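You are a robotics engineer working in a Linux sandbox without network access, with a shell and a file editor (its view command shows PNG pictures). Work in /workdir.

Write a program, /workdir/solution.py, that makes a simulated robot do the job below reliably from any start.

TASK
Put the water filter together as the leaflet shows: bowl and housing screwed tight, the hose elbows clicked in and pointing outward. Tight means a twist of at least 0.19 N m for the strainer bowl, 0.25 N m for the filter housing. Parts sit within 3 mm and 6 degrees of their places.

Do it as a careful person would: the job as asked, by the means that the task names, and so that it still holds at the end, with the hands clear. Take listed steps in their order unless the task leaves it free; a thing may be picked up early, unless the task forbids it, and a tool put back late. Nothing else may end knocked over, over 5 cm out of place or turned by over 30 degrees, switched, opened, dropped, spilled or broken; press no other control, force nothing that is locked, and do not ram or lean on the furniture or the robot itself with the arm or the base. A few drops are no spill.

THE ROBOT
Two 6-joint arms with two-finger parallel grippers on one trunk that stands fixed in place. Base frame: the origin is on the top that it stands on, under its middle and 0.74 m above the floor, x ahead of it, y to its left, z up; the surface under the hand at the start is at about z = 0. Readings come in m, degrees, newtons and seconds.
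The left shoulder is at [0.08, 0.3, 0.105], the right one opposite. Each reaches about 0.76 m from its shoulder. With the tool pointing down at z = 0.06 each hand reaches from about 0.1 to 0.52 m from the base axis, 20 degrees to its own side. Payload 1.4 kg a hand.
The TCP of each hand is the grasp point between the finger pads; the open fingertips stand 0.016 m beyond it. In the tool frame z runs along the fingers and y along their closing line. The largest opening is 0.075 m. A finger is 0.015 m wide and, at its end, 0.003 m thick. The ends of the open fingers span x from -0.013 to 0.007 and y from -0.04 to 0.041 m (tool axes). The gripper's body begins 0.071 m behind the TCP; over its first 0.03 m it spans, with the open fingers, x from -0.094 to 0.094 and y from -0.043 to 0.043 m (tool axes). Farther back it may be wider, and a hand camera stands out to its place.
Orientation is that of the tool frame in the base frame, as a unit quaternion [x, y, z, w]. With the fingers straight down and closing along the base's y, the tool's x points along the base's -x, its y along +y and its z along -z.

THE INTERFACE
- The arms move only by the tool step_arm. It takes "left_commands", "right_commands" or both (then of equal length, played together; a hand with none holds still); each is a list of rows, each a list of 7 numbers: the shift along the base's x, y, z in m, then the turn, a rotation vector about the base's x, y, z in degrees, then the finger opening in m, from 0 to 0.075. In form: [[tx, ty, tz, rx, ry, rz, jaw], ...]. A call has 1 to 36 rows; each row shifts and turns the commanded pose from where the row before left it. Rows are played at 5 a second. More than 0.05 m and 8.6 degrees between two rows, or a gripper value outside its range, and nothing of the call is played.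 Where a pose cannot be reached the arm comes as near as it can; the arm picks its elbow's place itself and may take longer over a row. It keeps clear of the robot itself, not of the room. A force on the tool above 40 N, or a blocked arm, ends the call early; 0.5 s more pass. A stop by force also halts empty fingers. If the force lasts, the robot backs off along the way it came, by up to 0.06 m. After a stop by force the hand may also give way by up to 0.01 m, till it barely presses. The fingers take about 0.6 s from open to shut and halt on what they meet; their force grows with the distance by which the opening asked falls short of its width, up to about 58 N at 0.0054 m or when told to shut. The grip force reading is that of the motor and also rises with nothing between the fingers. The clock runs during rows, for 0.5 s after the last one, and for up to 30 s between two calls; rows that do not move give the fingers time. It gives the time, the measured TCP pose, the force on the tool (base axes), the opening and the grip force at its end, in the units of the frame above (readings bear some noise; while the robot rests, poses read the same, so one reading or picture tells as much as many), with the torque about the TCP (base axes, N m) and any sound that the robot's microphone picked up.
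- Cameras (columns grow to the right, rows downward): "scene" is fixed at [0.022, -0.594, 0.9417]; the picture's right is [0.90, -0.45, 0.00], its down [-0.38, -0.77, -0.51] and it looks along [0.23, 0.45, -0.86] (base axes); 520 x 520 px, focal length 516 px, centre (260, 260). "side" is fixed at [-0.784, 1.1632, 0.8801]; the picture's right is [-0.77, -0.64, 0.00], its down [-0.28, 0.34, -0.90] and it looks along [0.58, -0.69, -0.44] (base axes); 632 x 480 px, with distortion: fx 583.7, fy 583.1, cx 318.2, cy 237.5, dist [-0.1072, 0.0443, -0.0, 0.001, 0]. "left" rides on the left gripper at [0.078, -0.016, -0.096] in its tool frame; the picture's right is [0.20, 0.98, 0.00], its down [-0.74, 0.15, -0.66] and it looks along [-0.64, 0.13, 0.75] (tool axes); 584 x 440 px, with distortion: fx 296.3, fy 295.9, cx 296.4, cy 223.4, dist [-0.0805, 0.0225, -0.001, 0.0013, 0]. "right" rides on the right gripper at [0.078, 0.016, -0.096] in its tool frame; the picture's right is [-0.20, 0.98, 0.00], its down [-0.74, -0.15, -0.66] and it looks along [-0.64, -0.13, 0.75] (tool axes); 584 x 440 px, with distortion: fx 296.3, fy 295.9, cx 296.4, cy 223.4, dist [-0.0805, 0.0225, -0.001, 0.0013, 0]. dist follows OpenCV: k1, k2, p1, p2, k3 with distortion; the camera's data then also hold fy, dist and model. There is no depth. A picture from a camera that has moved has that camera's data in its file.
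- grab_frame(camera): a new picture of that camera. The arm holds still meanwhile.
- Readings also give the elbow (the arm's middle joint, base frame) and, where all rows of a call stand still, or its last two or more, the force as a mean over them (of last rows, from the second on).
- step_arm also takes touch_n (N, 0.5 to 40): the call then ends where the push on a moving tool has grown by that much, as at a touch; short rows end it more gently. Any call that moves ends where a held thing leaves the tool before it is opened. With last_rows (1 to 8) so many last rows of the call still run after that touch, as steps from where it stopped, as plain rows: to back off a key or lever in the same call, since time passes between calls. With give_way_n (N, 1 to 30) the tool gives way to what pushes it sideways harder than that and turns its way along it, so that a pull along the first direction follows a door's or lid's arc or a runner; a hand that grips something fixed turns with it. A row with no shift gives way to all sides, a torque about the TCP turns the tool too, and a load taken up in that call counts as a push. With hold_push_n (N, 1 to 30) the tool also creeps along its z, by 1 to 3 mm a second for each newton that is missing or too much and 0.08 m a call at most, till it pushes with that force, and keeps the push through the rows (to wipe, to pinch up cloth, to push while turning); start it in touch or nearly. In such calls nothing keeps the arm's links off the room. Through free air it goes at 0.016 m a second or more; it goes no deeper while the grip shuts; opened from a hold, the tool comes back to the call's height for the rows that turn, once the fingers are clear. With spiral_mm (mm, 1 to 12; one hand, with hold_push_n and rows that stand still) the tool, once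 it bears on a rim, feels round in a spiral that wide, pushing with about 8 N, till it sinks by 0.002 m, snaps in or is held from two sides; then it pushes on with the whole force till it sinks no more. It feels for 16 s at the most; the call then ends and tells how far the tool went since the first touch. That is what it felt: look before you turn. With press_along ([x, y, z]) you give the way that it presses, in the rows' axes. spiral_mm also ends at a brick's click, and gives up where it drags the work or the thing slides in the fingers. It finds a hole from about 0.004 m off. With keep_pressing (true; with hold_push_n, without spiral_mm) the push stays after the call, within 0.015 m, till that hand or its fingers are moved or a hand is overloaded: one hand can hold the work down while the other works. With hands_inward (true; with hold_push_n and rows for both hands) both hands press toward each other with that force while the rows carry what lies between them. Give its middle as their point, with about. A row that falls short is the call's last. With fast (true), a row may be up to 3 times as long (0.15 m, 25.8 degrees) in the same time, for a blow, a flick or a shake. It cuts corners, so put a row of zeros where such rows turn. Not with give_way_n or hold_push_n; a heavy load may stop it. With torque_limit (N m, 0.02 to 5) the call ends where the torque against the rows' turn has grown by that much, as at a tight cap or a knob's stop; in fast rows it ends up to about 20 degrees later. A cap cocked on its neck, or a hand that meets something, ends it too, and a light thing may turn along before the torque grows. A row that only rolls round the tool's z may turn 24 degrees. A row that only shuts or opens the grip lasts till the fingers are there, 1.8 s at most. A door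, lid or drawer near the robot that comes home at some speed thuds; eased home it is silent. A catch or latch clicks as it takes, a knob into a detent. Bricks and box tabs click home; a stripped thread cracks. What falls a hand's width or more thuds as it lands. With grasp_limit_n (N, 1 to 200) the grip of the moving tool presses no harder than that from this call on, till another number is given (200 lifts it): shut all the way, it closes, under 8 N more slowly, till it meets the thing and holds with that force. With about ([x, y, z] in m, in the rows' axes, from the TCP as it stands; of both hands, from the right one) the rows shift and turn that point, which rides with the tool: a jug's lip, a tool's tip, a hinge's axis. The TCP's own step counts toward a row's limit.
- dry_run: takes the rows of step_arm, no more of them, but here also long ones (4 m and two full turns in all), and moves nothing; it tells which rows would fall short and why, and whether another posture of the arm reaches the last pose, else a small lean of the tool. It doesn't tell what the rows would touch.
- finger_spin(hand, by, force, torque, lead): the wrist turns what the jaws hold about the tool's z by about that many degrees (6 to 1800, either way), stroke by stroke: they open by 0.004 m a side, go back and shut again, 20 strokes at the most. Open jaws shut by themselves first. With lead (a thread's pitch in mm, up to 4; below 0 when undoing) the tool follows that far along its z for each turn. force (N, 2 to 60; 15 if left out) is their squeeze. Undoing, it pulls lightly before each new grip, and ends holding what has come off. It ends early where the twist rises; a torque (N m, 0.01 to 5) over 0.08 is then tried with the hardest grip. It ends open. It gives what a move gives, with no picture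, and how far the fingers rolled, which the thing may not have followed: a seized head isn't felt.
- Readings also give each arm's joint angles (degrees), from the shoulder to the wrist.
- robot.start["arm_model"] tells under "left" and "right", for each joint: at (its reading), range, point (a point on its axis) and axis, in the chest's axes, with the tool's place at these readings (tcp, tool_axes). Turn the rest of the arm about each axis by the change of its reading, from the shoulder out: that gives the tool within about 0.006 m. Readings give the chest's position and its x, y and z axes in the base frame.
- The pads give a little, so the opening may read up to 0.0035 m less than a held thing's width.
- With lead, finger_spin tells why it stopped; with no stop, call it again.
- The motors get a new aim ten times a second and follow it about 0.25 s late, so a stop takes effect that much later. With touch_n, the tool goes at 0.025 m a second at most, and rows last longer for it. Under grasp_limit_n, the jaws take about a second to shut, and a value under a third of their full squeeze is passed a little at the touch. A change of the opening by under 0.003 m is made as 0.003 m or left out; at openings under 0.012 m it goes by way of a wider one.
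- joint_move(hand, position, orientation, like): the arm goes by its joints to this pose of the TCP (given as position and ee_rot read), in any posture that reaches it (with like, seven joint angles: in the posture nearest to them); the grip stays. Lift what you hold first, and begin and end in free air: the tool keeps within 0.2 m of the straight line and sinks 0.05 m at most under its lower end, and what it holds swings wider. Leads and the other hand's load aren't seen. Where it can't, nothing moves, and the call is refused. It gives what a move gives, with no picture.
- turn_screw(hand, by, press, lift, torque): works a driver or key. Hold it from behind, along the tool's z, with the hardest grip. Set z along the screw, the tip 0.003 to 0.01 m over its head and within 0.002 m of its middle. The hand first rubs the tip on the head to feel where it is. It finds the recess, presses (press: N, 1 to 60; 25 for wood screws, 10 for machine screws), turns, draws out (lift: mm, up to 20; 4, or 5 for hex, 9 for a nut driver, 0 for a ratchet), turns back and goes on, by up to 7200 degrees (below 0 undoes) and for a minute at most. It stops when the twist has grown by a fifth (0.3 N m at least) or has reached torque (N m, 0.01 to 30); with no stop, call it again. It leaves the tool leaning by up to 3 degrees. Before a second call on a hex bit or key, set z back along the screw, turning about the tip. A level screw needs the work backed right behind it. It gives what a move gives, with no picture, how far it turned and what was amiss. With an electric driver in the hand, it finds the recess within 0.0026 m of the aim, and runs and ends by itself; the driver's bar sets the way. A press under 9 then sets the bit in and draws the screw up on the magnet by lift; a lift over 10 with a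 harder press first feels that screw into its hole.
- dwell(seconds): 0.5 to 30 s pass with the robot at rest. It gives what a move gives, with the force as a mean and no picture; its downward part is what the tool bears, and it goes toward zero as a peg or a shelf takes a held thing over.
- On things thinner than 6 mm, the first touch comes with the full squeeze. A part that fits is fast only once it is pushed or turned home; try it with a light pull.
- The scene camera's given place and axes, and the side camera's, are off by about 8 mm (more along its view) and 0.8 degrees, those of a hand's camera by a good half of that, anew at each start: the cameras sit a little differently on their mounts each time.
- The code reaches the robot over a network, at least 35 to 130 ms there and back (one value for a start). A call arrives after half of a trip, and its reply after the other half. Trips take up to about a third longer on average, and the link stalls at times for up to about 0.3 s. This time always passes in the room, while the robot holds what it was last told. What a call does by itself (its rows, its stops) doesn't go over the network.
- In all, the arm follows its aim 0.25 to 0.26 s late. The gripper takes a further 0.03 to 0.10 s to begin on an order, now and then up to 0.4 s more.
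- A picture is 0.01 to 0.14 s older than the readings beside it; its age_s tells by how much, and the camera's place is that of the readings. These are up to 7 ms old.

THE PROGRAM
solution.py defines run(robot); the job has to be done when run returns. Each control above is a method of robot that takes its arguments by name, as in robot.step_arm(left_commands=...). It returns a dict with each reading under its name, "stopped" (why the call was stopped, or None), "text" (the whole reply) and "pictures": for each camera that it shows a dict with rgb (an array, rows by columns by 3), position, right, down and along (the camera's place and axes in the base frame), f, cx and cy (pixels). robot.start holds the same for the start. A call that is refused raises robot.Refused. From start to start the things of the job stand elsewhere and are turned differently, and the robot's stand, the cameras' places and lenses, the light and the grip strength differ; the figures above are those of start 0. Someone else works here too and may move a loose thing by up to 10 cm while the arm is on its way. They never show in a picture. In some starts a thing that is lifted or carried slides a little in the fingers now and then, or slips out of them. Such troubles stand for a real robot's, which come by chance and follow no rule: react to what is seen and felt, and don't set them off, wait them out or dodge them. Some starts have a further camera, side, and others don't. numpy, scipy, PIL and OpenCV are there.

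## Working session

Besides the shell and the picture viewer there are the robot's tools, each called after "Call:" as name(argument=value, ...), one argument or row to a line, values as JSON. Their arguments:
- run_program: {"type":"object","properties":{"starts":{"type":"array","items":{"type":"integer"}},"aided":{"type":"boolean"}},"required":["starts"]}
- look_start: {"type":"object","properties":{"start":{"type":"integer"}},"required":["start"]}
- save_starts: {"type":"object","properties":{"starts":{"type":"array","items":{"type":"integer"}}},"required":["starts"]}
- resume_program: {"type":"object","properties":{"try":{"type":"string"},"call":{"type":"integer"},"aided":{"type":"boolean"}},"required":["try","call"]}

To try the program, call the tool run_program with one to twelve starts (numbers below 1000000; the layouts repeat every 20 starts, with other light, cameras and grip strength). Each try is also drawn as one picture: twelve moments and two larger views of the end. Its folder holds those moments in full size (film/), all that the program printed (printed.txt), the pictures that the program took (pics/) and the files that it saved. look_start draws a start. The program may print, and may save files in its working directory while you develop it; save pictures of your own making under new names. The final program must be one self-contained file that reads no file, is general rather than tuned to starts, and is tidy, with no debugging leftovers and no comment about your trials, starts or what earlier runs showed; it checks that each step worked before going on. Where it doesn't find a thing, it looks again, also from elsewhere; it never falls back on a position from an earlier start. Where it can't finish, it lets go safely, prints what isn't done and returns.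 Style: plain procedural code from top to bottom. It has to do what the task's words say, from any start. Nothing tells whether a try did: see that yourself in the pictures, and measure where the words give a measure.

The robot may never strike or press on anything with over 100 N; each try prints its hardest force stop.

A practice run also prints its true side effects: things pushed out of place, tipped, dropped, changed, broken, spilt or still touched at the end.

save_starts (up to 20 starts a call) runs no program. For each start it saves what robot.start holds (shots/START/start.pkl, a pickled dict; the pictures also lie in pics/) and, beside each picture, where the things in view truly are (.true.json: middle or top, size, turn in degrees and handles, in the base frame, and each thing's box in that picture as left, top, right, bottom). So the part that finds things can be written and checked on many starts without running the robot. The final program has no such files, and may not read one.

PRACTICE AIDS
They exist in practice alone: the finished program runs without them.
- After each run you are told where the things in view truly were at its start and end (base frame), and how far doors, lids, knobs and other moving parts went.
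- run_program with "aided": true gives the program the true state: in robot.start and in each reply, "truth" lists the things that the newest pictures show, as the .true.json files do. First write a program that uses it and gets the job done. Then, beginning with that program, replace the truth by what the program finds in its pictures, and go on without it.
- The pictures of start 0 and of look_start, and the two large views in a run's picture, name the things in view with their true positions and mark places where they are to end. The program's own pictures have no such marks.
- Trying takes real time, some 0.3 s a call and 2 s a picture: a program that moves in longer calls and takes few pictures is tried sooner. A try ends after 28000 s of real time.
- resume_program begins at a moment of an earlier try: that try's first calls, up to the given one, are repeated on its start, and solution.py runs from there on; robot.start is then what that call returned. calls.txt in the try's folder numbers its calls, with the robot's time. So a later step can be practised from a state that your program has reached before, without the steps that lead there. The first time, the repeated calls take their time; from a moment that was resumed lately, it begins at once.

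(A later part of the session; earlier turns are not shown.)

```bash
cd /workdir/dev && cat src/50_head* src/55_parts* src/58_space*
```

```text
# ---------------------------------------------------------------- the filter head
# Its frame lies on the bench under its middle, with x from IN to OUT.

HEAD_TOP = 0.042
PORT = {"green elbow": -0.124, "orange elbow": 0.124}
# x, radius and top of the threaded boss; radius and top of its spigot; radius of the spigot's dark bore
SMALL_BOSS = (-0.048, 0.019, 0.054, 0.009, 0.064, 0.0056)
LARGE_BOSS = (0.045, 0.023, 0.058, 0.006, 0.068, 0.0026)
BOARD = box((-0.172, -0.06, 0), (0.172, 0.06, 0.012))
HEAD_BODY = box((-0.148, -0.036, 0), (0.148, 0.036, HEAD_TOP))
BOSSES = [solid for x, r, top, rs, tip, _ in (SMALL_BOSS, LARGE_BOSS)
          for solid in (tube(r, HEAD_TOP, top, x), tube(rs, top, tip, x))]


def head_outline(eye):
    flat, raised = [], []
    for x, tone in ((PORT["green elbow"], GREEN), (PORT["orange elbow"], RED)):
        flat += [circle(x, 0, HEAD_TOP, 0.014, tone, 40), circle(x, 0, HEAD_TOP, 0.0067, -np.array(tone), 20)]
    for x, _, top, radius, tip, bore in (SMALL_BOSS, LARGE_BOSS):
        foot = circle(x, 0, top, radius, LIGHT)
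        raised += [circle(x, 0, tip, bore, DARK, 20), foot[facing(foot, eye) > 0.2],
                   flanks(x, 0, top + 0.001, tip - 0.003, radius, WHITE, eye, 4)]
    rounding = 0.003
    for out, across, length in (((1, 0, 0), 0.148, 0.028), ((-1, 0, 0), 0.148, 0.028),
                                ((0, 1, 0), 0.036, 0.14), ((0, -1, 0), 0.036, 0.14)):
        out = np.array(out, float)
        along = np.cross(UP, out)
        far = eye @ out < across
        middle = out * (across - rounding) + UP * (HEAD_TOP - rounding if far else 0.012 + rounding)
        normal = unit(np.cross(along, eye - middle))
        normal *= np.sign(normal @ out)
        middle = middle + normal * rounding
        flat.append(segment(middle - along * length, middle + along * length, normal, GREY, int(length / 0.0045)))
    screws = np.vstack([circle(x, y, 0.012, 0.0041, GREY, 10) for x in (-0.159, 0.159) for y in (-0.048, 0.048)])
    flat = np.vstack(flat + [screws[~hidden(screws[:, :3], eye, [HEAD_BODY], 2 * MM)]])
    return np.vstack([flat[~hidden(flat[:, :3], eye, BOSSES, 2 * MM)]] + raised)


def head_marks(view):
    """What may be the head's coloured rings and white spigots: a list of each,
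    with the pixel, the place along the head and the height."""
    light, red, blue = colours(view)
    grey = (blue > 0.25) & (red < -0.05) & (light < -0.1)
    rings, spigots = [], []
    for name, mask in (("green elbow", (red < -0.55) & (blue < 0.6)), ("orange elbow", (red > 0.25) & (blue < 0.1)),
                       ("spigot", (blue > 0.2) & (red > -0.35) & (light > -0.1))):
        for patch in blobs(mask & ~view["mask"], 20)[:20]:
            rim = cv2.convexHull(patch)[:, 0].astype(float)
            middle = (rim.max(0) + rim.min(0)) / 2
            size = np.ptp(on_level(view, rim, HEAD_TOP), axis=0)[:2]
            if size.max() > 0.045 or lookup(grey, middle + 1.4 * (rim - middle), False).mean() < 0.5:
                continue
            if name == "spigot":
                spigots += [(middle, boss[0], boss[4] - 0.004) for boss in (SMALL_BOSS, LARGE_BOSS)]
            elif size.min() > 0.019:
                rings.append((middle, PORT[name], HEAD_TOP))
    return rings, spigots


def head_guesses(view):
    """The poses that pairs of marks give for the head, those from marks far apart first."""
    eye = camera_of(view)[:3, 3]
    rings, spigots = head_marks(view)
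    guesses = []
    for k, (pixel, x, z) in enumerate(rings):
        for other_pixel, other_x, other_z in rings[:k] + spigots:
            a, b = on_level(view, pixel, z)[0], on_level(view, other_pixel, other_z)[0]
            scale = abs(other_x - x) / (norm((b - a)[:2]) + 1e-6)
            if 0.8 < scale < 1.25:
                R = axes(UP, (b - a) * (other_x - x))
                guesses.append((-abs(other_x - x), frame(R, eye + scale * (a - eye) - R @ [x, 0, z])))
    return [pose for _, pose in sorted(guesses, key=lambda guess: guess[0])[:4]]


def sight_head(view, screens=(), sure=True):
    """Measures the head in a view and keeps that for the calibration. Returns the
    measured pose in the camera's axes, or None."""
    camera = camera_of(view)
    starts = [] if sure else [(pose, spread(15 * MM, 5 * DEG), (12, 9, 6, 4, 2, 2)) for pose in head_guesses(view)]
    if "head" in things:
        starts.append((things["head"], spread(4 * MM, 1.5 * DEG), (7, 4, 2, 2)))
    for start, prior, reaches in starts:
        pose, info, share, count = fit_pose(start, prior, head_outline, [(view, camera, screens, 0)], reaches)
        if share > 0.72 and count > 80:
            seen = inv(camera) @ pose
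            things.setdefault("head", frame(axes(UP, pose[:3, 0]), pose[:3, 3] * [1, 1, 0]))
            job["sightings"].append(dict(hand=view["hand"], q=view["q"], drift=view["drift"], seen=seen, info=info,
                                         share=share, count=count))
            return seen
    return None


def calibrate():
    """Fits both arms' errors and the head's place to all sightings of the head."""
    offset = {"left": 3, "right": 33}
    for _ in range(3):
        x = np.r_[0, 0, 0, arms["left"]["error"], arms["right"]["error"]]
        H = np.diag(1 / np.r_[1, 1, 1, ERROR_SPREAD, ERROR_SPREAD] ** 2)
        g = H @ (np.r_[0, 0, 0, ERROR_USUAL, ERROR_USUAL] - x)
        for s in job["sightings"]:
            def misfit(error):
                return difference(s["seen"], inv(camera_of(s, error)) @ things["head"])
            error = arms[s["hand"]]["error"]
            r = misfit(error)
            if "slope" not in s or abs(error - s["at"]).max() > DEG:
                s["at"], s["slope"] = error, np.array([misfit(error + 1e-6 * e) - r for e in np.eye(30)]).T / 1e-6
            J = np.zeros((6, 63))
            J[0, 0] = J[1, 1] = J[5, 2] = 1
            J[:, offset[s["hand"]]:offset[s["hand"]] + 30] = s["slope"]
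            joints = s["slope"][:, ZERO] * 0.05 * DEG
            W = s["info"] @ np.linalg.inv(np.eye(6) + (joints @ joints.T + np.diag([0.15 * MM] * 3 + [0.04 * DEG] * 3) ** 2) @ s["info"])
            s["misfit"], s["chi"] = r, r @ W @ r
            W = W / (1 + s["chi"] / 30) if s.get("fitted") else W
            s["fitted"] = True
            H += J.T @ W @ J
            g -= J.T @ W @ r
        step = np.linalg.solve(H, g)
        things["head"] = things["head"] @ shift(step[0], step[1]) @ turned(Z, step[2])
        for hand, arm in arms.items():
            arm["error"] = arm["error"] + step[offset[hand]:offset[hand] + 30]


# ---------------------------------------------------------------- the parts and what else is on the bench
# A part's frame lies in the end that goes down, with z along its axis; an elbow's spout points along x.

GAUZE, BOWL, RING, CARTRIDGE, HOUSING = "gauze strainer", "strainer bowl", "seal ring", "filter cartridge", "filter housing"
ELBOWS = tuple(PORT)
BLOCK, REST, LEAFLET = "elbow block", "seal rest", "leaflet"
PARTS = (GAUZE, BOWL, RING, CARTRIDGE, HOUSING) + ELBOWS
SIZE = {GAUZE: (0.013, 0.04), BOWL: (0.024, 0.058), RING: (0.0285, 0.004), CARTRIDGE: (0.019, 0.08), HOUSING: (0.0285, 0.098)}
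STEM, SPOUT = 0.019, shift(z=0.0364) @ turned(Y, 90 * DEG)
ELBOW = [tube(0.0102, STEM, 0.047), tube(0.006, 0, STEM)] + placed(SPOUT, [tube(0.0056, 0, 0.0377)])
FACE = turned(X, -26.4 * DEG)
SOLIDS = {name: [tube(radius, 0, height)] for name, (radius, height) in SIZE.items()} | dict.fromkeys(ELBOWS, ELBOW) | {
    "head": [BOARD, HEAD_BODY] + BOSSES,
    BLOCK: [box((-0.07, -0.03, 0), (0.07, 0.03, 0.026))],
    REST: [box((-0.04, -0.035, 0), (0.04, 0.035, 0.008)), box((-0.007, -0.035, 0), (0.007, 0.035, 0.018))],
    LEAFLET: placed(FACE, [box((-0.21, 0, 0), (0.21, 0.06, 0.3))]) + [box((-0.21, 0.07, 0), (0.21, 0.2, 0.14))]}
MIDDLE = {name: solids[0][1][:3, 3] for name, solids in SOLIDS.items()} | dict.fromkeys(ELBOWS, np.array([0.007, 0, 0.029]))
MIDDLE[LEAFLET] = np.zeros(3)


def capped_outline(name, cap, body, bore, cap_tone, body_tone, eye):
    """A round part with a cap of another colour on each end."""
    radius, height = SIZE[name]
    rows = [unhidden(lathe([(radius, z), (radius, z + cap)], cap_tone, eye, 0.002), eye,
                     [tube(body - 0.0015, cap + MM, height - cap - MM), tube(radius, height - cap - z, height - z)])
            for z in (0, height - cap)]
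    rows.append(unhidden(flanks(0, 0, cap + MM, height - cap - MM, body, body_tone, eye, 12), eye,
                         [tube(radius - MM, z, z + cap - MM) for z in (0, height - cap + MM)]))
    if bore and abs(unit(eye - MIDDLE[name])[2]) > 0.35:
        rows.append(circle(0, 0, height * (eye[2] > height / 2), bore, DARK, 24))
    return np.vstack(rows)


def elbow_outline(tone, eye, in_port):
    """Edges in front of the elbow's own colour don't show; a port has a ring of that colour."""
    body, stem, spout = ELBOW
    side = apply(inv(SPOUT), eye)
    barbs = [flanks(0, 0, z, z + 0.002, radius, tone, side, 1) for start in (0.014, 0.02, 0.026, 0.032)
             for z, radius in ((start + 0.001, 0.0055), (start + 0.003, 0.0052))]
    barbs = moved(SPOUT, np.vstack(barbs + [lathe([(-0.0052, 0.036), (0.0048, 0.0379)], tone, side, 0.002)]))
    trunk = lathe([(0.0101, STEM), (0.0101, 0.045), (0.0083, 0.0468)], tone, eye, 0.002)
    rows = []
    for edges, other in ((trunk, placed(SPOUT, [tube(0.007, 0.004, 0.014)]) + [spout]), (barbs, [body])):
        alike = other + [tube(0.014, STEM - MM, STEM)] if in_port else other
        rows.append(edges[~hidden(eye + 2 * (edges[:, :3] - eye), eye, alike, 0.5 * MM)])
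    pin = lathe([(0.0046, 0), (0.006, 0.0014), (-0.006, STEM)], WHITE, eye, 0.002)
    return np.vstack([unhidden(np.vstack(rows), eye, [stem])] + [unhidden(pin, eye, [body, spout])] * (not in_port))


def outline_of(name, in_place=False):
    """The function that gives a thing's outline as seen from an eye in its own frame."""
    def outline(eye):
        if name in ELBOWS:
            return elbow_outline(GREEN if name == ELBOWS[0] else RED, eye, in_place)
        if name == GAUZE:
            return capped_outline(name, 0.003, 0.0123, 0.0092, WHITE, GREY, eye)
        if name == CARTRIDGE:
            return capped_outline(name, 0.005, 0.0182, 0, DARK, WHITE, eye)
        if name == BOWL:
            return lathe([(0.021, 0.0007), (0.021, 0.0573)], GREY, eye)
        if name == HOUSING:
            rows = lathe([(0.0285, 0), (0.0285, 0.0938), (0.0245, 0.098)], BLUE, eye)
            return np.vstack([rows, circle(0, 0, 0, 0.0235, DARK)]) if unit(eye)[2] < -0.25 else rows
        if name == RING:
            bore = np.vstack([circle(0, 0, z, 0.0234, GREEN, 48) for z in (0, 0.004)])
            bore[:, 6:9] *= -1
            bore[:, 9:] *= -1
            return np.vstack([lathe([(0.0285, 0), (0.0285, 0.004)], RED, eye),
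                              bore[(facing(bore, eye) < 0) == ((bore[:, 2] > 0.002) == (eye[2] > 0.002))]])
        if name == BLOCK:
            return np.vstack([box_outline(SOLIDS[name][0], WOODY, eye, 0.005)]
                             + [circle(x, 0, 0.026, 0.0066, DARK, 16) for x in (-0.035, 0.035)])
        if name == REST:
            return np.vstack([unhidden(box_outline(SOLIDS[name][0], WOODY, eye, 0.003), eye, SOLIDS[name][1:])]
                             + [segment((x, -0.015, 0.018), (x, 0.015, 0.018), (np.sign(x), 0, 0), LIGHT, 14)
                                for x in (-0.0067, 0.0067)])
        return moved(FACE, np.vstack([segment((-0.21, 0, 0), (0.21, 0, 0), -UP, GREY, 50)]
                                     + [segment((x, 0, 0), (x, 0, 0.12), (np.sign(x), 0, 0), WHITE, 16) for x in (-0.21, 0.21)]))
    return outline


def ways_to_rest(name):
    """The poses in which a thing can stay on the bench, about its middle, each with
    the range of turns in which it looks different."""
    if name in ELBOWS:
        lying = [shift(z=0.0092) @ turned(Y, 7.5 * DEG) @ turned(X, a * DEG) @ shift(*-MIDDLE[name]) for a in (-90, 90)]
        return [(pose, 360) for pose in lying + [shift(-MIDDLE[name][0])]]
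    if name in SIZE and name != RING:
        radius, height = SIZE[name]
        lying = shift(z=radius) @ turned(Y, 90 * DEG) @ shift(z=-height / 2)
        if name == HOUSING:
            return [(lying, 360), (shift(), 1), (shift(z=height) @ turned(X, math.pi), 1)]
        return [(lying, 180), (shift(), 1)]
    return {RING: [(shift(z=0.018), 1), (shift(), 1)], LEAFLET: [(turned(Z, -150 * DEG), 120)]}.get(name, [(shift(), 180)])


def colour_mask(name, view):
    """The pixels that have the thing's colour."""
    light, red, blue = colours(view)
    if name == ELBOWS[0]:
        return (red < -0.5) & (blue < 0.6)
    if name == ELBOWS[1]:
        return (red > 0.2) & (red + light / 3 > 0.22) & (blue < -0.1) & (red + blue < 0.35)
    if name == RING:
        return (red > 0.5) & (red + blue > 0.35)
    if name == HOUSING:
        return blue > 0.85
    if name in (BLOCK, REST):
        return (red > 0.06) & (red < 0.36) & (blue < -0.12)
    if name == LEAFLET:
        return (blue > 0.25) & (blue < 0.8) & (light > -0.45)
    return (blue > 0.18) & (blue < 0.8) & (red > -0.55) & (red < 0.05)


def middle_of(name):
    return apply(things[name], MIDDLE[name])


# ---------------------------------------------------------------- the parts' places on the head

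# For each part: its place along the head; the height of its lower end when it is home, and where it
# is let go; and the heights of the narrow places on its way down, each with the play that it has there.
WAY_DOWN = {GAUZE: (SMALL_BOSS[0], 0.054, 0.054, [(0.064, 0.9 * MM)]),
            BOWL: (SMALL_BOSS[0], 0.042, 0.051, [(0.094, 2 * MM), (0.054, MM)]),
            RING: (LARGE_BOSS[0], 0.042, 0.0575, [(0.062, 0.9 * MM)]),
            CARTRIDGE: (LARGE_BOSS[0], 0.058, 0.058, [(0.068, 0.9 * MM)]),
            HOUSING: (LARGE_BOSS[0], 0.046, 0.053, [(0.138, 2 * MM), (0.058, MM)])} | {
    name: (x, HEAD_TOP - STEM, 0.034, [(HEAD_TOP, 0.8 * MM)]) for name, x in PORT.items()}
HOVER = 0.009


def seat_of(name):
    x, height, _, _ = WAY_DOWN[name]
    return things["head"] @ shift(x, 0, height) @ turned(Z, math.pi * (x < 0))


def at_height(pose, height):
    return shift(z=height - pose[2, 3]) @ pose


def is_over_seat(name, pose):
    return name in WAY_DOWN and norm((pose - seat_of(name))[:2, 3]) < 0.012 and pose[2, 2] > 0.8


def lift_for(name):
    """How far a part has to be lifted to come free."""
    pose = things[name]
    return max(WAY_DOWN[name][3][0][0] + HOVER - pose[2, 3], 0.01) if is_over_seat(name, pose) else 0.04


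# ---------------------------------------------------------------- moving without bumping

ROOM_TO_SPARE = 0.015
TRAVEL_HEIGHT = 0.09
PARKED = np.radians([30, -20, 12, -8, 0, 0])
JOINT_REACH = np.array([0.35, 0.35, 0.3, 0.22, 0.16, 0.11])


def solids_of(without=()):
    """The solids of all known things, held ones too."""
    for hand, arm in arms.items():
        if arm["load"]:
            things[arm["load"]] = load_now(hand)
    return [solid for name, pose in things.items() if name not in without for solid in placed(pose, SOLIDS[name])]


def obstacles(hand, without=(), parked=False):
    """All that this arm must keep clear of, with room for what has not been found yet.
    With parked, the other arm is taken to be out of the way."""
    solids = [box((-0.5, -1.5, -0.5), (1.5, 1.5, job["level"] - 0.005))] + fixed_solids() + solids_of((*without, arms[hand]["load"]))
    solids += placed(base_of(OTHER[hand]), [tube(0.08, 0, 0.4)]) if parked else arm_solids(OTHER[hand])
    if LEAFLET not in things:
        solids += placed(shift(0.43) @ turned(Z, -90 * DEG) @ FACE, [box((-0.45, 0, -0.1), (0.45, 0.4, 0.3))])
    if job["unknown"]:
        solids.append(box((0.1, -0.7, 0), (0.8, 0.7, job["unknown"])))
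    return solids


def clearance(hand, q, gap, solids, load=None, cap=0.02):
    """For each row of joint angles, how far the arm, the hand and the points of its
    load stay from the solids and from the upper arm."""
    frames = true_links(hand, q, 0.0, arms[hand]["error"])
    tool = frames[-1]
    tips = FINGER_POINTS[:, 2] > -0.01
    groups = [(tool, finger_points(side, gap)[part], pad) for side in (-1, 1) for part, pad in ((tips, -0.004), (~tips, 0.0))]
    groups += [(tool, GRIPPER_POINTS, 0.003), (tool, skin(camera_solids(hand), 0.015), 0.006), (frames[4], LIMB_POINTS[4], 0.005)]
    groups += [] if load is None else [(tool, load, 0.0)]
    own = [nearness(inv(frames[1]) @ poses, points, LIMBS[1], cap + pad) - pad for poses, points, pad in groups]
    groups += [(frames[k], LIMB_POINTS[k], 0.008) for k in (2, 3)] + [(frames[1], UPPER_ARM_POINTS, 0.008)]
    return np.min(own + [nearness(poses, points, solids, cap + pad) - pad for poses, points, pad in groups], 0)


def load_points(hand):
    arm = arms[hand]
    return skin(placed(arm["in hand"], SOLIDS[arm["load"]]), 0.012) if arm["load"] else None


def route(hand, goal, gaps):
    """Joint angles to pass on a way to the goal that is clear for these finger gaps, the goal last;
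    None if there is none. Away from its ends the way keeps its distance and stays above the loose parts."""
    arm, random = arms[hand], job["random"]
    solids, load = obstacles(hand), load_points(hand)
    hanging = np.vstack([hand_corners(hand, max(gaps))] + ([] if load is None else [load]))
    wanted, growth, slack = np.array([(TRAVEL_HEIGHT, 0.35, 0.006)] + [(ROOM_TO_SPARE, 0.1, 0.001)] * len(gaps)).T

    def room(q):
        heights = apply(tool_at(hand, q), hanging)[..., 2].min(1)
        return np.transpose([heights] + [clearance(hand, q, gap, solids, load) for gap in gaps])

    ends = np.array([arm["aim"], goal])
    at_ends = room(ends)

    def clear(q):
        away = norm((q[:, None] - ends) * JOINT_REACH)[..., None]
        return np.all(room(q) > np.minimum((at_ends + np.maximum(away - 0.01, 0) * growth).min(1), wanted) - slack, 1)

    def leg_is_clear(a, b):
        return clear(np.linspace(a, b, int(norm((b - a) * JOINT_REACH) / 0.008) + 3)).all()

    if leg_is_clear(*ends):
        return [goal]
    for count in (60, 200):
        tools = tool_at(hand, ends)
        raised = joints_for(hand, np.array([shift(*(UP * up - back * T[:3, 2])) @ T for T in tools
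                                            for up in (0, 0.03, 0.06, 0.1) for back in (0, 0.03, 0.06) if up + back]))
        mixed = ends[0] + (ends[1] - ends[0]) * np.clip(random.uniform(-0.3, 1.3, (count, 1)), 0, 1)
        mixed[:, 1:] += (PARKED[1:] - mixed[:, 1:]) * random.uniform(0, 1, (count, 1)) * (random.random((count, 5)) < 0.8)
        nodes = np.vstack([raised, np.clip(mixed + random.normal(0, count / 1200, (count, 6)), LOW + 0.06, HIGH - 0.06)])
        nodes = nodes[joint_margin(nodes) > 2 * DEG]
        nodes = np.vstack([ends, nodes[clear(nodes)]])
        cost = norm((nodes[:, None] - nodes) * JOINT_REACH) + 0.04
        cost[0, 1] = cost[1, 0] = np.inf
        checked = set()
        for _ in range(2 * count):
            before = dijkstra(cost, indices=0, return_predecessors=True)[1]
            if before[1] < 0:
                break
            way = [1]
            while way[0] != 0:
                way.insert(0, before[way[0]])
            for a, b in zip(way, way[1:]):
                if (a, b) not in checked and not leg_is_clear(nodes[a], nodes[b]):
                    cost[a, b] = cost[b, a] = np.inf
                    break
                checked.add((a, b))
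            else:
                return list(nodes[way[1:]])
    return None


def go(hand, goal, jaw=None):
    """Takes the arm to these joint angles by a clear way; the jaws take their new opening
    where there is most room. Tells whether it got there."""
    arm = arms[hand]
    gaps = [arm["gap"]] + [jaw] * (jaw is not None and abs(jaw - arm["gap"]) > 0.002)
    stops = route(hand, goal, gaps)
    if stops is None:
        return False
    path = [arm["aim"]] + [q for a, b in zip([arm["aim"]] + stops, stops) for q in joint_line(hand, a, b)]
    if len(gaps) > 1:
        room = np.min([clearance(hand, np.array(path), gap, obstacles(hand)) for gap in np.linspace(*gaps, 4)], 0)
        k = room.argmax()
        if k and play(hand, path[1:k + 1])["cut"]:
            return False
        set_jaw(hand, jaw, grasp_limit_n=30)
        path = path[k:]
    cut = play(hand, path, rest=3)["cut"]
    mend_aim(hand)
    return not cut


def park(hand):
    s = SIDE[hand]
    goal = PARKED * [s, 1, 1, 1, s, s]
    return abs(arms[hand]["aim"] - goal).max() < 2 * DEG or go(hand, goal)
```

```bash
cd /workdir/dev && cat src/60_look* src/65_survey* 
```

```text
# ---------------------------------------------------------------- choosing where to look from

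CELLS = np.array([[x, y, 0.02] for x in np.arange(0.09, 0.64, 0.03) for y in np.arange(-0.555, 0.56, 0.03)])


def in_sight(view, cameras, points, reach):
    """Which points fall in the free field of a camera at each of these poses."""
    local = apply(inv(cameras), points)
    return (local[..., 2] > 0.06) & (norm(local) < reach) & ~lookup(view["mask"], pixels(view, local), True)


def screens_in(view, without=()):
    """The solids that may hide something in a view."""
    return solids_of(without) + view["robot"]


def view_options(hand, points, weights, aims, distances, slopes, bonus, without):
    """Clear places for this hand's camera, as (merit, hand, joint angles), best first."""
    arm, random, count = arms[hand], job["random"], 4000
    slope, around = np.radians(random.uniform(*slopes, count)), random.uniform(-math.pi, math.pi, count)
    way = np.c_[np.cos(slope) * np.cos(around), np.cos(slope) * np.sin(around), -np.sin(slope)]
    ray = np.c_[random.uniform(-0.45, 0.45, count), random.uniform(-0.5, -0.2, count), np.ones(count)]
    distance = random.uniform(*distances, count)
    cameras = (frame(axes(way, UP), aims[random.integers(len(aims), size=count)] - way * distance[:, None])
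               @ turned(Z, random.uniform(-math.pi, math.pi, count)) @ inv(frame(axes(ray, (1, 0, 0)))))
    q = joints_for(hand, cameras @ inv(mount_of(hand)))
    keep = np.flatnonzero(joint_margin(q) > 3 * DEG)[:700]
    solids = obstacles(hand)
    keep = keep[clearance(hand, q[keep], 0.0, solids) > ROOM_TO_SPARE]
    q, cameras, eyes = q[keep], cameras[keep], cameras[keep, :3, 3]
    view = dict(arm["lens"], hand=hand, gap=0.0)
    view["mask"] = hand_mask(view, 14)
    seen = in_sight(view, cameras, points, distances[1] + 0.1)
    merit = bonus(hand, q, eyes) - 0.5 * (distance[keep] - distances[0]) - 0.1 * norm((q - arm["aim"]) * JOINT_REACH)
    best = np.argsort(-(seen @ weights + merit))[:60]
    shares = (seen[best] & ~hidden(points, eyes[best, None], solids_of(without) + fixed_solids() + arm_solids(OTHER[hand]), 2 * MM)) @ weights
    return [(share + merit[k], hand, q[k]) for share, k in zip(shares, best) if share > 0]


def look_at(hands, points, distances, slopes=(35, 80), weights=None, aims=None, bonus=None, without=()):
    """Takes one of the cameras to where it sees most of the points, with distances and slopes
    of its line of sight in these ranges. Returns the view, or None."""
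    weights = np.full(len(points), 1 / len(points)) if weights is None else weights
    aims = points.mean(0)[None] if aims is None else aims
    options = [option for hand in hands for option in
               view_options(hand, points, weights, aims, distances, slopes, bonus or (lambda *_: 0.0), without)]
    for _, hand, q in sorted(options, key=lambda option: -option[0])[:4]:
        if go(hand, q, 0.0):
            return snap(hand)
    return None


def from_another_side(target, views, worth=0.6):
    """A bonus for eyes that look at the target across the lines of sight of these views."""
    def bonus(hand, q, eyes):
        sines = [norm(np.cross(unit(eyes - target), unit(camera_of(view)[:3, 3] - target))) for view in views]
        return worth * np.min(sines, 0) if views else 0.0
    return bonus


def free_hands():
    return [hand for hand, arm in arms.items() if not arm["load"]]


def look_further(unseen):
    """A view of as much as may be of the bench's cells that still have weight; these then lose it."""
    if unseen.sum() < 1e-6:
        return None
    aims = CELLS[job["random"].choice(len(CELLS), 200, p=unseen / unseen.sum())]
    view = look_at(free_hands(), CELLS, (0.22, 0.32), (40, 85), unseen / min(unseen.sum(), 150 * unseen.max()), aims)
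    if view is not None:
        seen = in_sight(dict(view, mask=hand_mask(view, 20)), camera_of(view), CELLS, 0.42)
        seen &= ~hidden(CELLS, camera_of(view)[:3, 3], screens_in(view))
        view["gain"] = np.count_nonzero(unseen[seen])
        unseen[seen] = 0
    return view


# ---------------------------------------------------------------- finding things

EDGE_TOLERANCE = {BOWL: 1.3, LEAFLET: 2.0, HOUSING: 1.4}


def extent_of(name):
    return 0.45 if name == LEAFLET else 2 * max(max(half) for _, _, half in SOLIDS[name]) + 0.01 * (name in ELBOWS)


def sight_of(view, name, pose, slack):
    """A view with what fit_pose needs to look for a thing at this pose. The clear bowl's
    tint fades toward its outline, and makes an edge only in a small picture."""
    camera, screens = camera_of(view), screens_in(view, (RING, REST) if name in (RING, REST) else (name,))
    factor = min(norm((camera - pose)[:3, 3]) / 0.45, 1) if name == BOWL else 1
    return reduced(view, factor), camera, screens, slack


def seeds_of(name, view):
    """The patches of the thing's colour that no known thing explains: for each, how well its
    size suits the thing, and its place if it is on the bench or at two greater heights."""
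    uv = np.argwhere((colour_mask(name, view) & ~view["mask"])[::3, ::3])[:, ::-1] * 3
    if len(uv) < 4:
        return []
    eye, height = camera_of(view)[:3, 3], 0.0 if name == LEAFLET else min(extent_of(name) / 3, 0.025)
    places = on_level(view, uv, height)
    keep = (abs(places[:, :2] - [0.37, 0]) < [0.36, 0.66]).all(1) & (norm(places - eye) < 0.5)
    unlike = ("head", BLOCK, REST) if name in ELBOWS + (RING, HOUSING) else (RING,) if name == REST else ()
    screens = screens_in(view, (name, *unlike))
    keep[keep] = ~hidden(places[keep], eye, screens, 3 * MM)
    mask = np.zeros(view["mask"][::3, ::3].shape, bool)
    mask[uv[keep, 1] // 3, uv[keep, 0] // 3] = True
    seeds = []
    for patch in blobs(mask, 4)[:12]:
        places = on_level(view, 3 * patch, height)
        seed = places[np.argmin(norm(places - eye))] if name == LEAFLET else np.median(places, 0)
        area = len(patch) * (3 * norm(seed - eye) / view["f"] / extent_of(name)) ** 2
        length = np.ptp(places, axis=0).max() / extent_of(name)
        if area > (0.015 if name == LEAFLET else 0.05):
            seeds.append((math.exp(-math.log(area / 0.4) ** 2 / 2 - max(length - 1.2, 0) ** 2),
                          [seed + (eye - seed) * up / (eye[2] - height) for up in (0, 0.025, 0.05)]))
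    return seeds


def likely_places(name, views):
    """The places where the views agree best that the thing may be."""
    seeds = [seed for view in views for seed in seeds_of(name, view)]
    worth, places = np.array([seed[0] for seed in seeds]), np.array([seed[1] for seed in seeds]).reshape(-1, 3, 3)
    near = np.exp(-(norm(places[:, None] - places) / extent_of(name) / 0.3) ** 2)
    chosen = []
    while worth.any() and len(chosen) < 16:
        votes = np.einsum("i,ijh,j->ih", worth, near, worth) * ([1, 0.8, 0.7] if name in PARTS else [1, 0, 0])
        k, level = np.unravel_index(votes.argmax(), votes.shape)
        chosen.append(places[k, level])
        worth[near[k, :, level] > 0.06] = 0
    return chosen


def levels_at(name, place):
    """The heights on which a thing seen at this place may rest."""
    below = place * [1, 1, 0] + 0.005 * UP
    return [0.0] + [top for under, top in (("head", HEAD_TOP), (BLOCK, 0.026)) if name in PARTS and under in things and place[2] > top
                    and nearness(inv(things[under])[None], below[None], [HEAD_BODY] if under == "head" else SOLIDS[BLOCK])[0] < 0.01]


def spot(name, view, seed, count=3):
    """The resting poses about the seed whose outlines match the picture best, with their scores."""
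    camera, outline, extent = camera_of(view), outline_of(name), extent_of(name)
    back, step = inv(camera), min(extent / 14, 0.012)
    grid = np.arange(-0.6 * extent, 0.601 * extent, step)
    shifts = np.array([[x, y, 0] for x in grid for y in grid])
    coarse = step * view["f"] / norm(seed - camera[:3, 3])
    logs = cv2.GaussianBlur(np.log(view["rgb"].astype(np.float32) + 12), (0, 0), 0.3 * coarse + 0.3)
    logs[view["mask"]] = np.nan
    found = []
    for level, (rest, turns) in product(levels_at(name, seed), ways_to_rest(name)):
        for turn in np.radians(np.arange(0, turns, 4 if name == LEAFLET else 10)):
            pose = shift(seed[0], seed[1], level) @ turned(Z, turn) @ rest
            rows = outline(apply(inv(pose), camera[:3, 3]))
            rows = rows[::len(rows) // 70 + 1]
            across = project_edges(view, back @ pose, rows)[1] * (0.45 * coarse + 0.5)
            uv = pixels(view, apply(back @ pose, rows[:, :3]) + (shifts @ back[:3, :3].T)[:, None])
            contrast = np.nan_to_num(((lookup(logs, uv - across, np.nan) - lookup(logs, uv + across, np.nan)) * rows[:, 9:]).sum(-1))
            scores = (contrast / (abs(contrast) + 0.15)).mean(1)
            found.append((scores.max(), shift(*shifts[scores.argmax()]) @ pose))
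    best = []
    for score, pose in sorted(found, key=lambda x: -x[0]):
        if all(norm(difference(pose, other)[3:]) > 35 * DEG or abs(pose - other)[2, 3] > 0.015 for _, other in best):
            best.append((score, pose))
    return best[:count]


def best_views(name, place, views, count=3):
    """The views that show this place best."""
    radius = 0.1 if name == LEAFLET else extent_of(name) / 2
    points = place + radius * np.array([[0, 0, 0], [1, 0, 0], [-1, 0, 0], [0, 1, 0], [0, -1, 0], [0, 0, 0.5]])
    merits = []
    for view in views:
        camera = camera_of(view)
        seen = in_sight(view, camera, points, 0.5)
        if seen.sum() > 2:
            seen &= ~hidden(points + 0.01 * UP, camera[:3, 3], screens_in(view, (name, RING, REST)))
        merits.append(seen.mean() - 1.5 * norm(place - camera[:3, 3]) if seen.sum() > 2 else -9)
    return [views[k] for k in np.argsort(merits)[::-1][:count] if merits[k] > -9]


def fit_part(name, pose, prior, sights, reaches):
    """The share of a thing's edges that fit the sights, and its pose."""
    if not sights:
        return 0.0, pose
    prior = prior + np.diag([0, 0, 0, 0, 0, 1e6 * (name in SIZE)])
    outline = outline_of(name, is_over_seat(name, pose) and pose[2, 3] < seat_of(name)[2, 3] + 0.006)
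    pose, _, share, count = fit_pose(pose, prior, outline, sights, reaches, EDGE_TOLERANCE.get(name, 1.1))
    return share * min(count / 50, 1), pose


def fit_thing(name, pose, views, reaches=(12, 8, 5, 3, 2), trusted=None):
    """Fits a thing that rests about at pose to the views, wholly believing the trusted one."""
    tilt = 12 * DEG if name in ELBOWS else 3 * DEG if name in PARTS and name != BOWL else 0.3 * DEG
    rise = 6 * MM if name in PARTS and name != BOWL else 0.5 * MM
    prior = spread((0.01, 0.01, rise), (tilt, tilt, 12 * DEG), shift(*-apply(pose, MIDDLE[name])) @ pose)
    return fit_part(name, pose, prior, [sight_of(view, name, pose, 0 if view is trusted else 2.5) for view in views], reaches)


def coloured_share(name, pose, views):
    """How much of what the thing would cover in the views has its colour."""
    points = circle(0, 0, 0.004, 0.026, RED)[:, :3] if name == RING else skin(SOLIDS[name][:1], extent_of(name) / 10)
    shares = [lookup(colour_mask(name, view), uv[~lookup(view["mask"], uv, True)], False)
              for view in views for uv in [pixels(view, apply(inv(camera_of(view)) @ pose, points))]]
    return np.concatenate(shares + [[0]]).mean()


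def centred_on_paper(pose, views):
    """The leaflet's pose, slid along its lower edge to where the views show its paper."""
    along = np.arange(-0.5, 0.501, 0.005)
    points = apply(pose @ FACE, along[:, None] * [1, 0, 0] + [0, 0, 0.012])
    votes = np.zeros(len(along))
    for view in views:
        camera = camera_of(view)
        seen = in_sight(view, camera, points, 0.55) & ~hidden(points, camera[:3, 3], screens_in(view, (LEAFLET,)), 5 * MM)
        uv = pixels(view, apply(inv(camera), points))
        votes += seen * (1.0 * lookup(colour_mask(LEAFLET, view), uv, False) - (lookup(colours(view)[2], uv, 1) < 0.15))
    width = 2 * SOLIDS[LEAFLET][0][2][0]
    return pose @ shift(along[np.argmax(np.convolve(np.sign(votes), np.ones(round(width / 0.005)), "same"))])


def is_plausible(name, pose, views):
    """Whether a fitted thing rests on something, is free of the others and has its colour."""
    points = apply(pose, skin(SOLIDS[name], extent_of(name) / 6))
    lowest, apart = points[:, 2].min(), nearness(shift()[None], points, solids_of((name, RING, REST)) + fixed_solids())[0]
    rests = lowest > -0.008 and apart > -0.007 and (lowest < (0.03 if name == RING else 0.012) or apart < 0.007)
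    return coloured_share(name, pose, views) > 0.15 and (name == LEAFLET or is_over_seat(name, pose) or rests)


def find_in(name, fresh, views):
    """The best match for a thing that shows in the fresh views, checked in all views:
    the share of edges that fit, the pose, and how many views see it."""
    places = [middle_of(RING)] if name == REST and RING in things else likely_places(name, fresh)
    guesses = [guess for place in places for view in best_views(name, place, views, 2) for guess in spot(name, view, place)]
    best = (0.0, None, 0)
    for score, pose in sorted(guesses, key=lambda guess: -guess[0])[:10]:
        checks = best_views(name, apply(pose, MIDDLE[name]), views) if score > 0.12 else []
        if checks:
            share, pose = fit_thing(name, pose, checks)
            if name == LEAFLET:
                share, pose = fit_thing(name, centred_on_paper(pose, views), best_views(name, pose[:3, 3], views, 5))
            if share > best[0] and is_plausible(name, pose, checks):
                best = (share, pose, len(checks))
    return best


# ---------------------------------------------------------------- getting to know the bench

SIGHTINGS_PER_ARM = 11
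SURE = {BOWL: 0.62, LEAFLET: 0.5, REST: 0.55, BLOCK: 0.6}


class Unfinished(Exception):
    """A step that can't be done."""


def require(condition, trouble):
    if not condition:
        raise Unfinished(trouble)


def is_sure(name, share):
    return share > SURE.get(name, 0.76)


def weights_about(place, radius):
    return np.exp(-norm((CELLS - place)[:, :2] / radius) ** 2) + 1e-3


def note_head(view, sure=True):
    """Improves the calibration if the view shows the head."""
    seen = sight_head(view, screens_in(view, ("head",)), sure)
    if seen is not None:
        calibrate()
    return seen


def find_head(views):
    for _ in range(3):
        unseen = weights_about([0.3, 0, 0], 0.25)
        for _ in range(8):
            view = look_further(unseen)
            if view is not None:
                views.append(view)
                if note_head(view, sure=False) is not None:
                    return
    raise Unfinished("the filter head was not found")


def learn_arm(hand, views):
    """Looks at the head from many postures, so that the calibration can tell the arm's errors."""
    def postures():
        return np.array([s["q"] for s in job["sightings"] if s["hand"] == hand]).reshape(-1, 6)

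    def unlike(hand, q, eyes):
        return 0.8 * norm((q[:, None] - np.vstack([postures(), tried])) * [1.2, 1, 1, 1, 1, 0.6]).min(1)

    tried = [arms[hand]["aim"]]
    for _ in range(2 * SIGHTINGS_PER_ARM):
        points = apply(things["head"], [[x, y, HEAD_TOP] for x in np.linspace(-0.14, 0.14, 8) for y in (-0.03, 0.03)])
        view = look_at([hand], points, (0.18, 0.3), (38, 89), bonus=unlike if len(postures()) else None, without=("head",))
        if view is not None:
            views.append(view)
            tried.append(view["q"])
            note_head(view, sure=len(postures()) > 5)
        if len(postures()) >= SIGHTINGS_PER_ARM:
            break
    require(len(postures()) > SIGHTINGS_PER_ARM / 2, f"the {hand} camera gets no good view of the filter head")
    park(hand)


def cover(unseen, views, count):
    """Adds views until the cells that have weight have been seen. Returns the new ones."""
    fresh = []
    while len(fresh) < count and (unseen > 0).sum() > 0.02 * len(CELLS):
        view = look_further(unseen)
        if view is None or view["gain"] < 4:
            break
        fresh.append(view)
    views += fresh
    return fresh


def survey():
    """Calibrates both arms and finds all things on the bench."""
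    views = []
    for hand in arms:
        park(hand)
    find_head(views)
    for hand in sorted(arms, key=lambda hand: hand != views[-1]["hand"]):
        learn_arm(hand, views)
    wanted = [LEAFLET, HOUSING, RING, REST, BLOCK, *ELBOWS, CARTRIDGE, GAUZE, BOWL]
    for attempt in range(4):
        cover(np.ones(len(CELLS)), views, 14)
        for name in list(wanted):
            share, pose, count = find_in(name, views, views)
            if is_sure(name, share) and (count > 1 or attempt > 1):
                things[name] = pose
                wanted.remove(name)
        if not wanted:
            break
    for hand in arms:
        park(hand)
    job["unknown"] = 0.0 if LEAFLET in things else job["unknown"]
```

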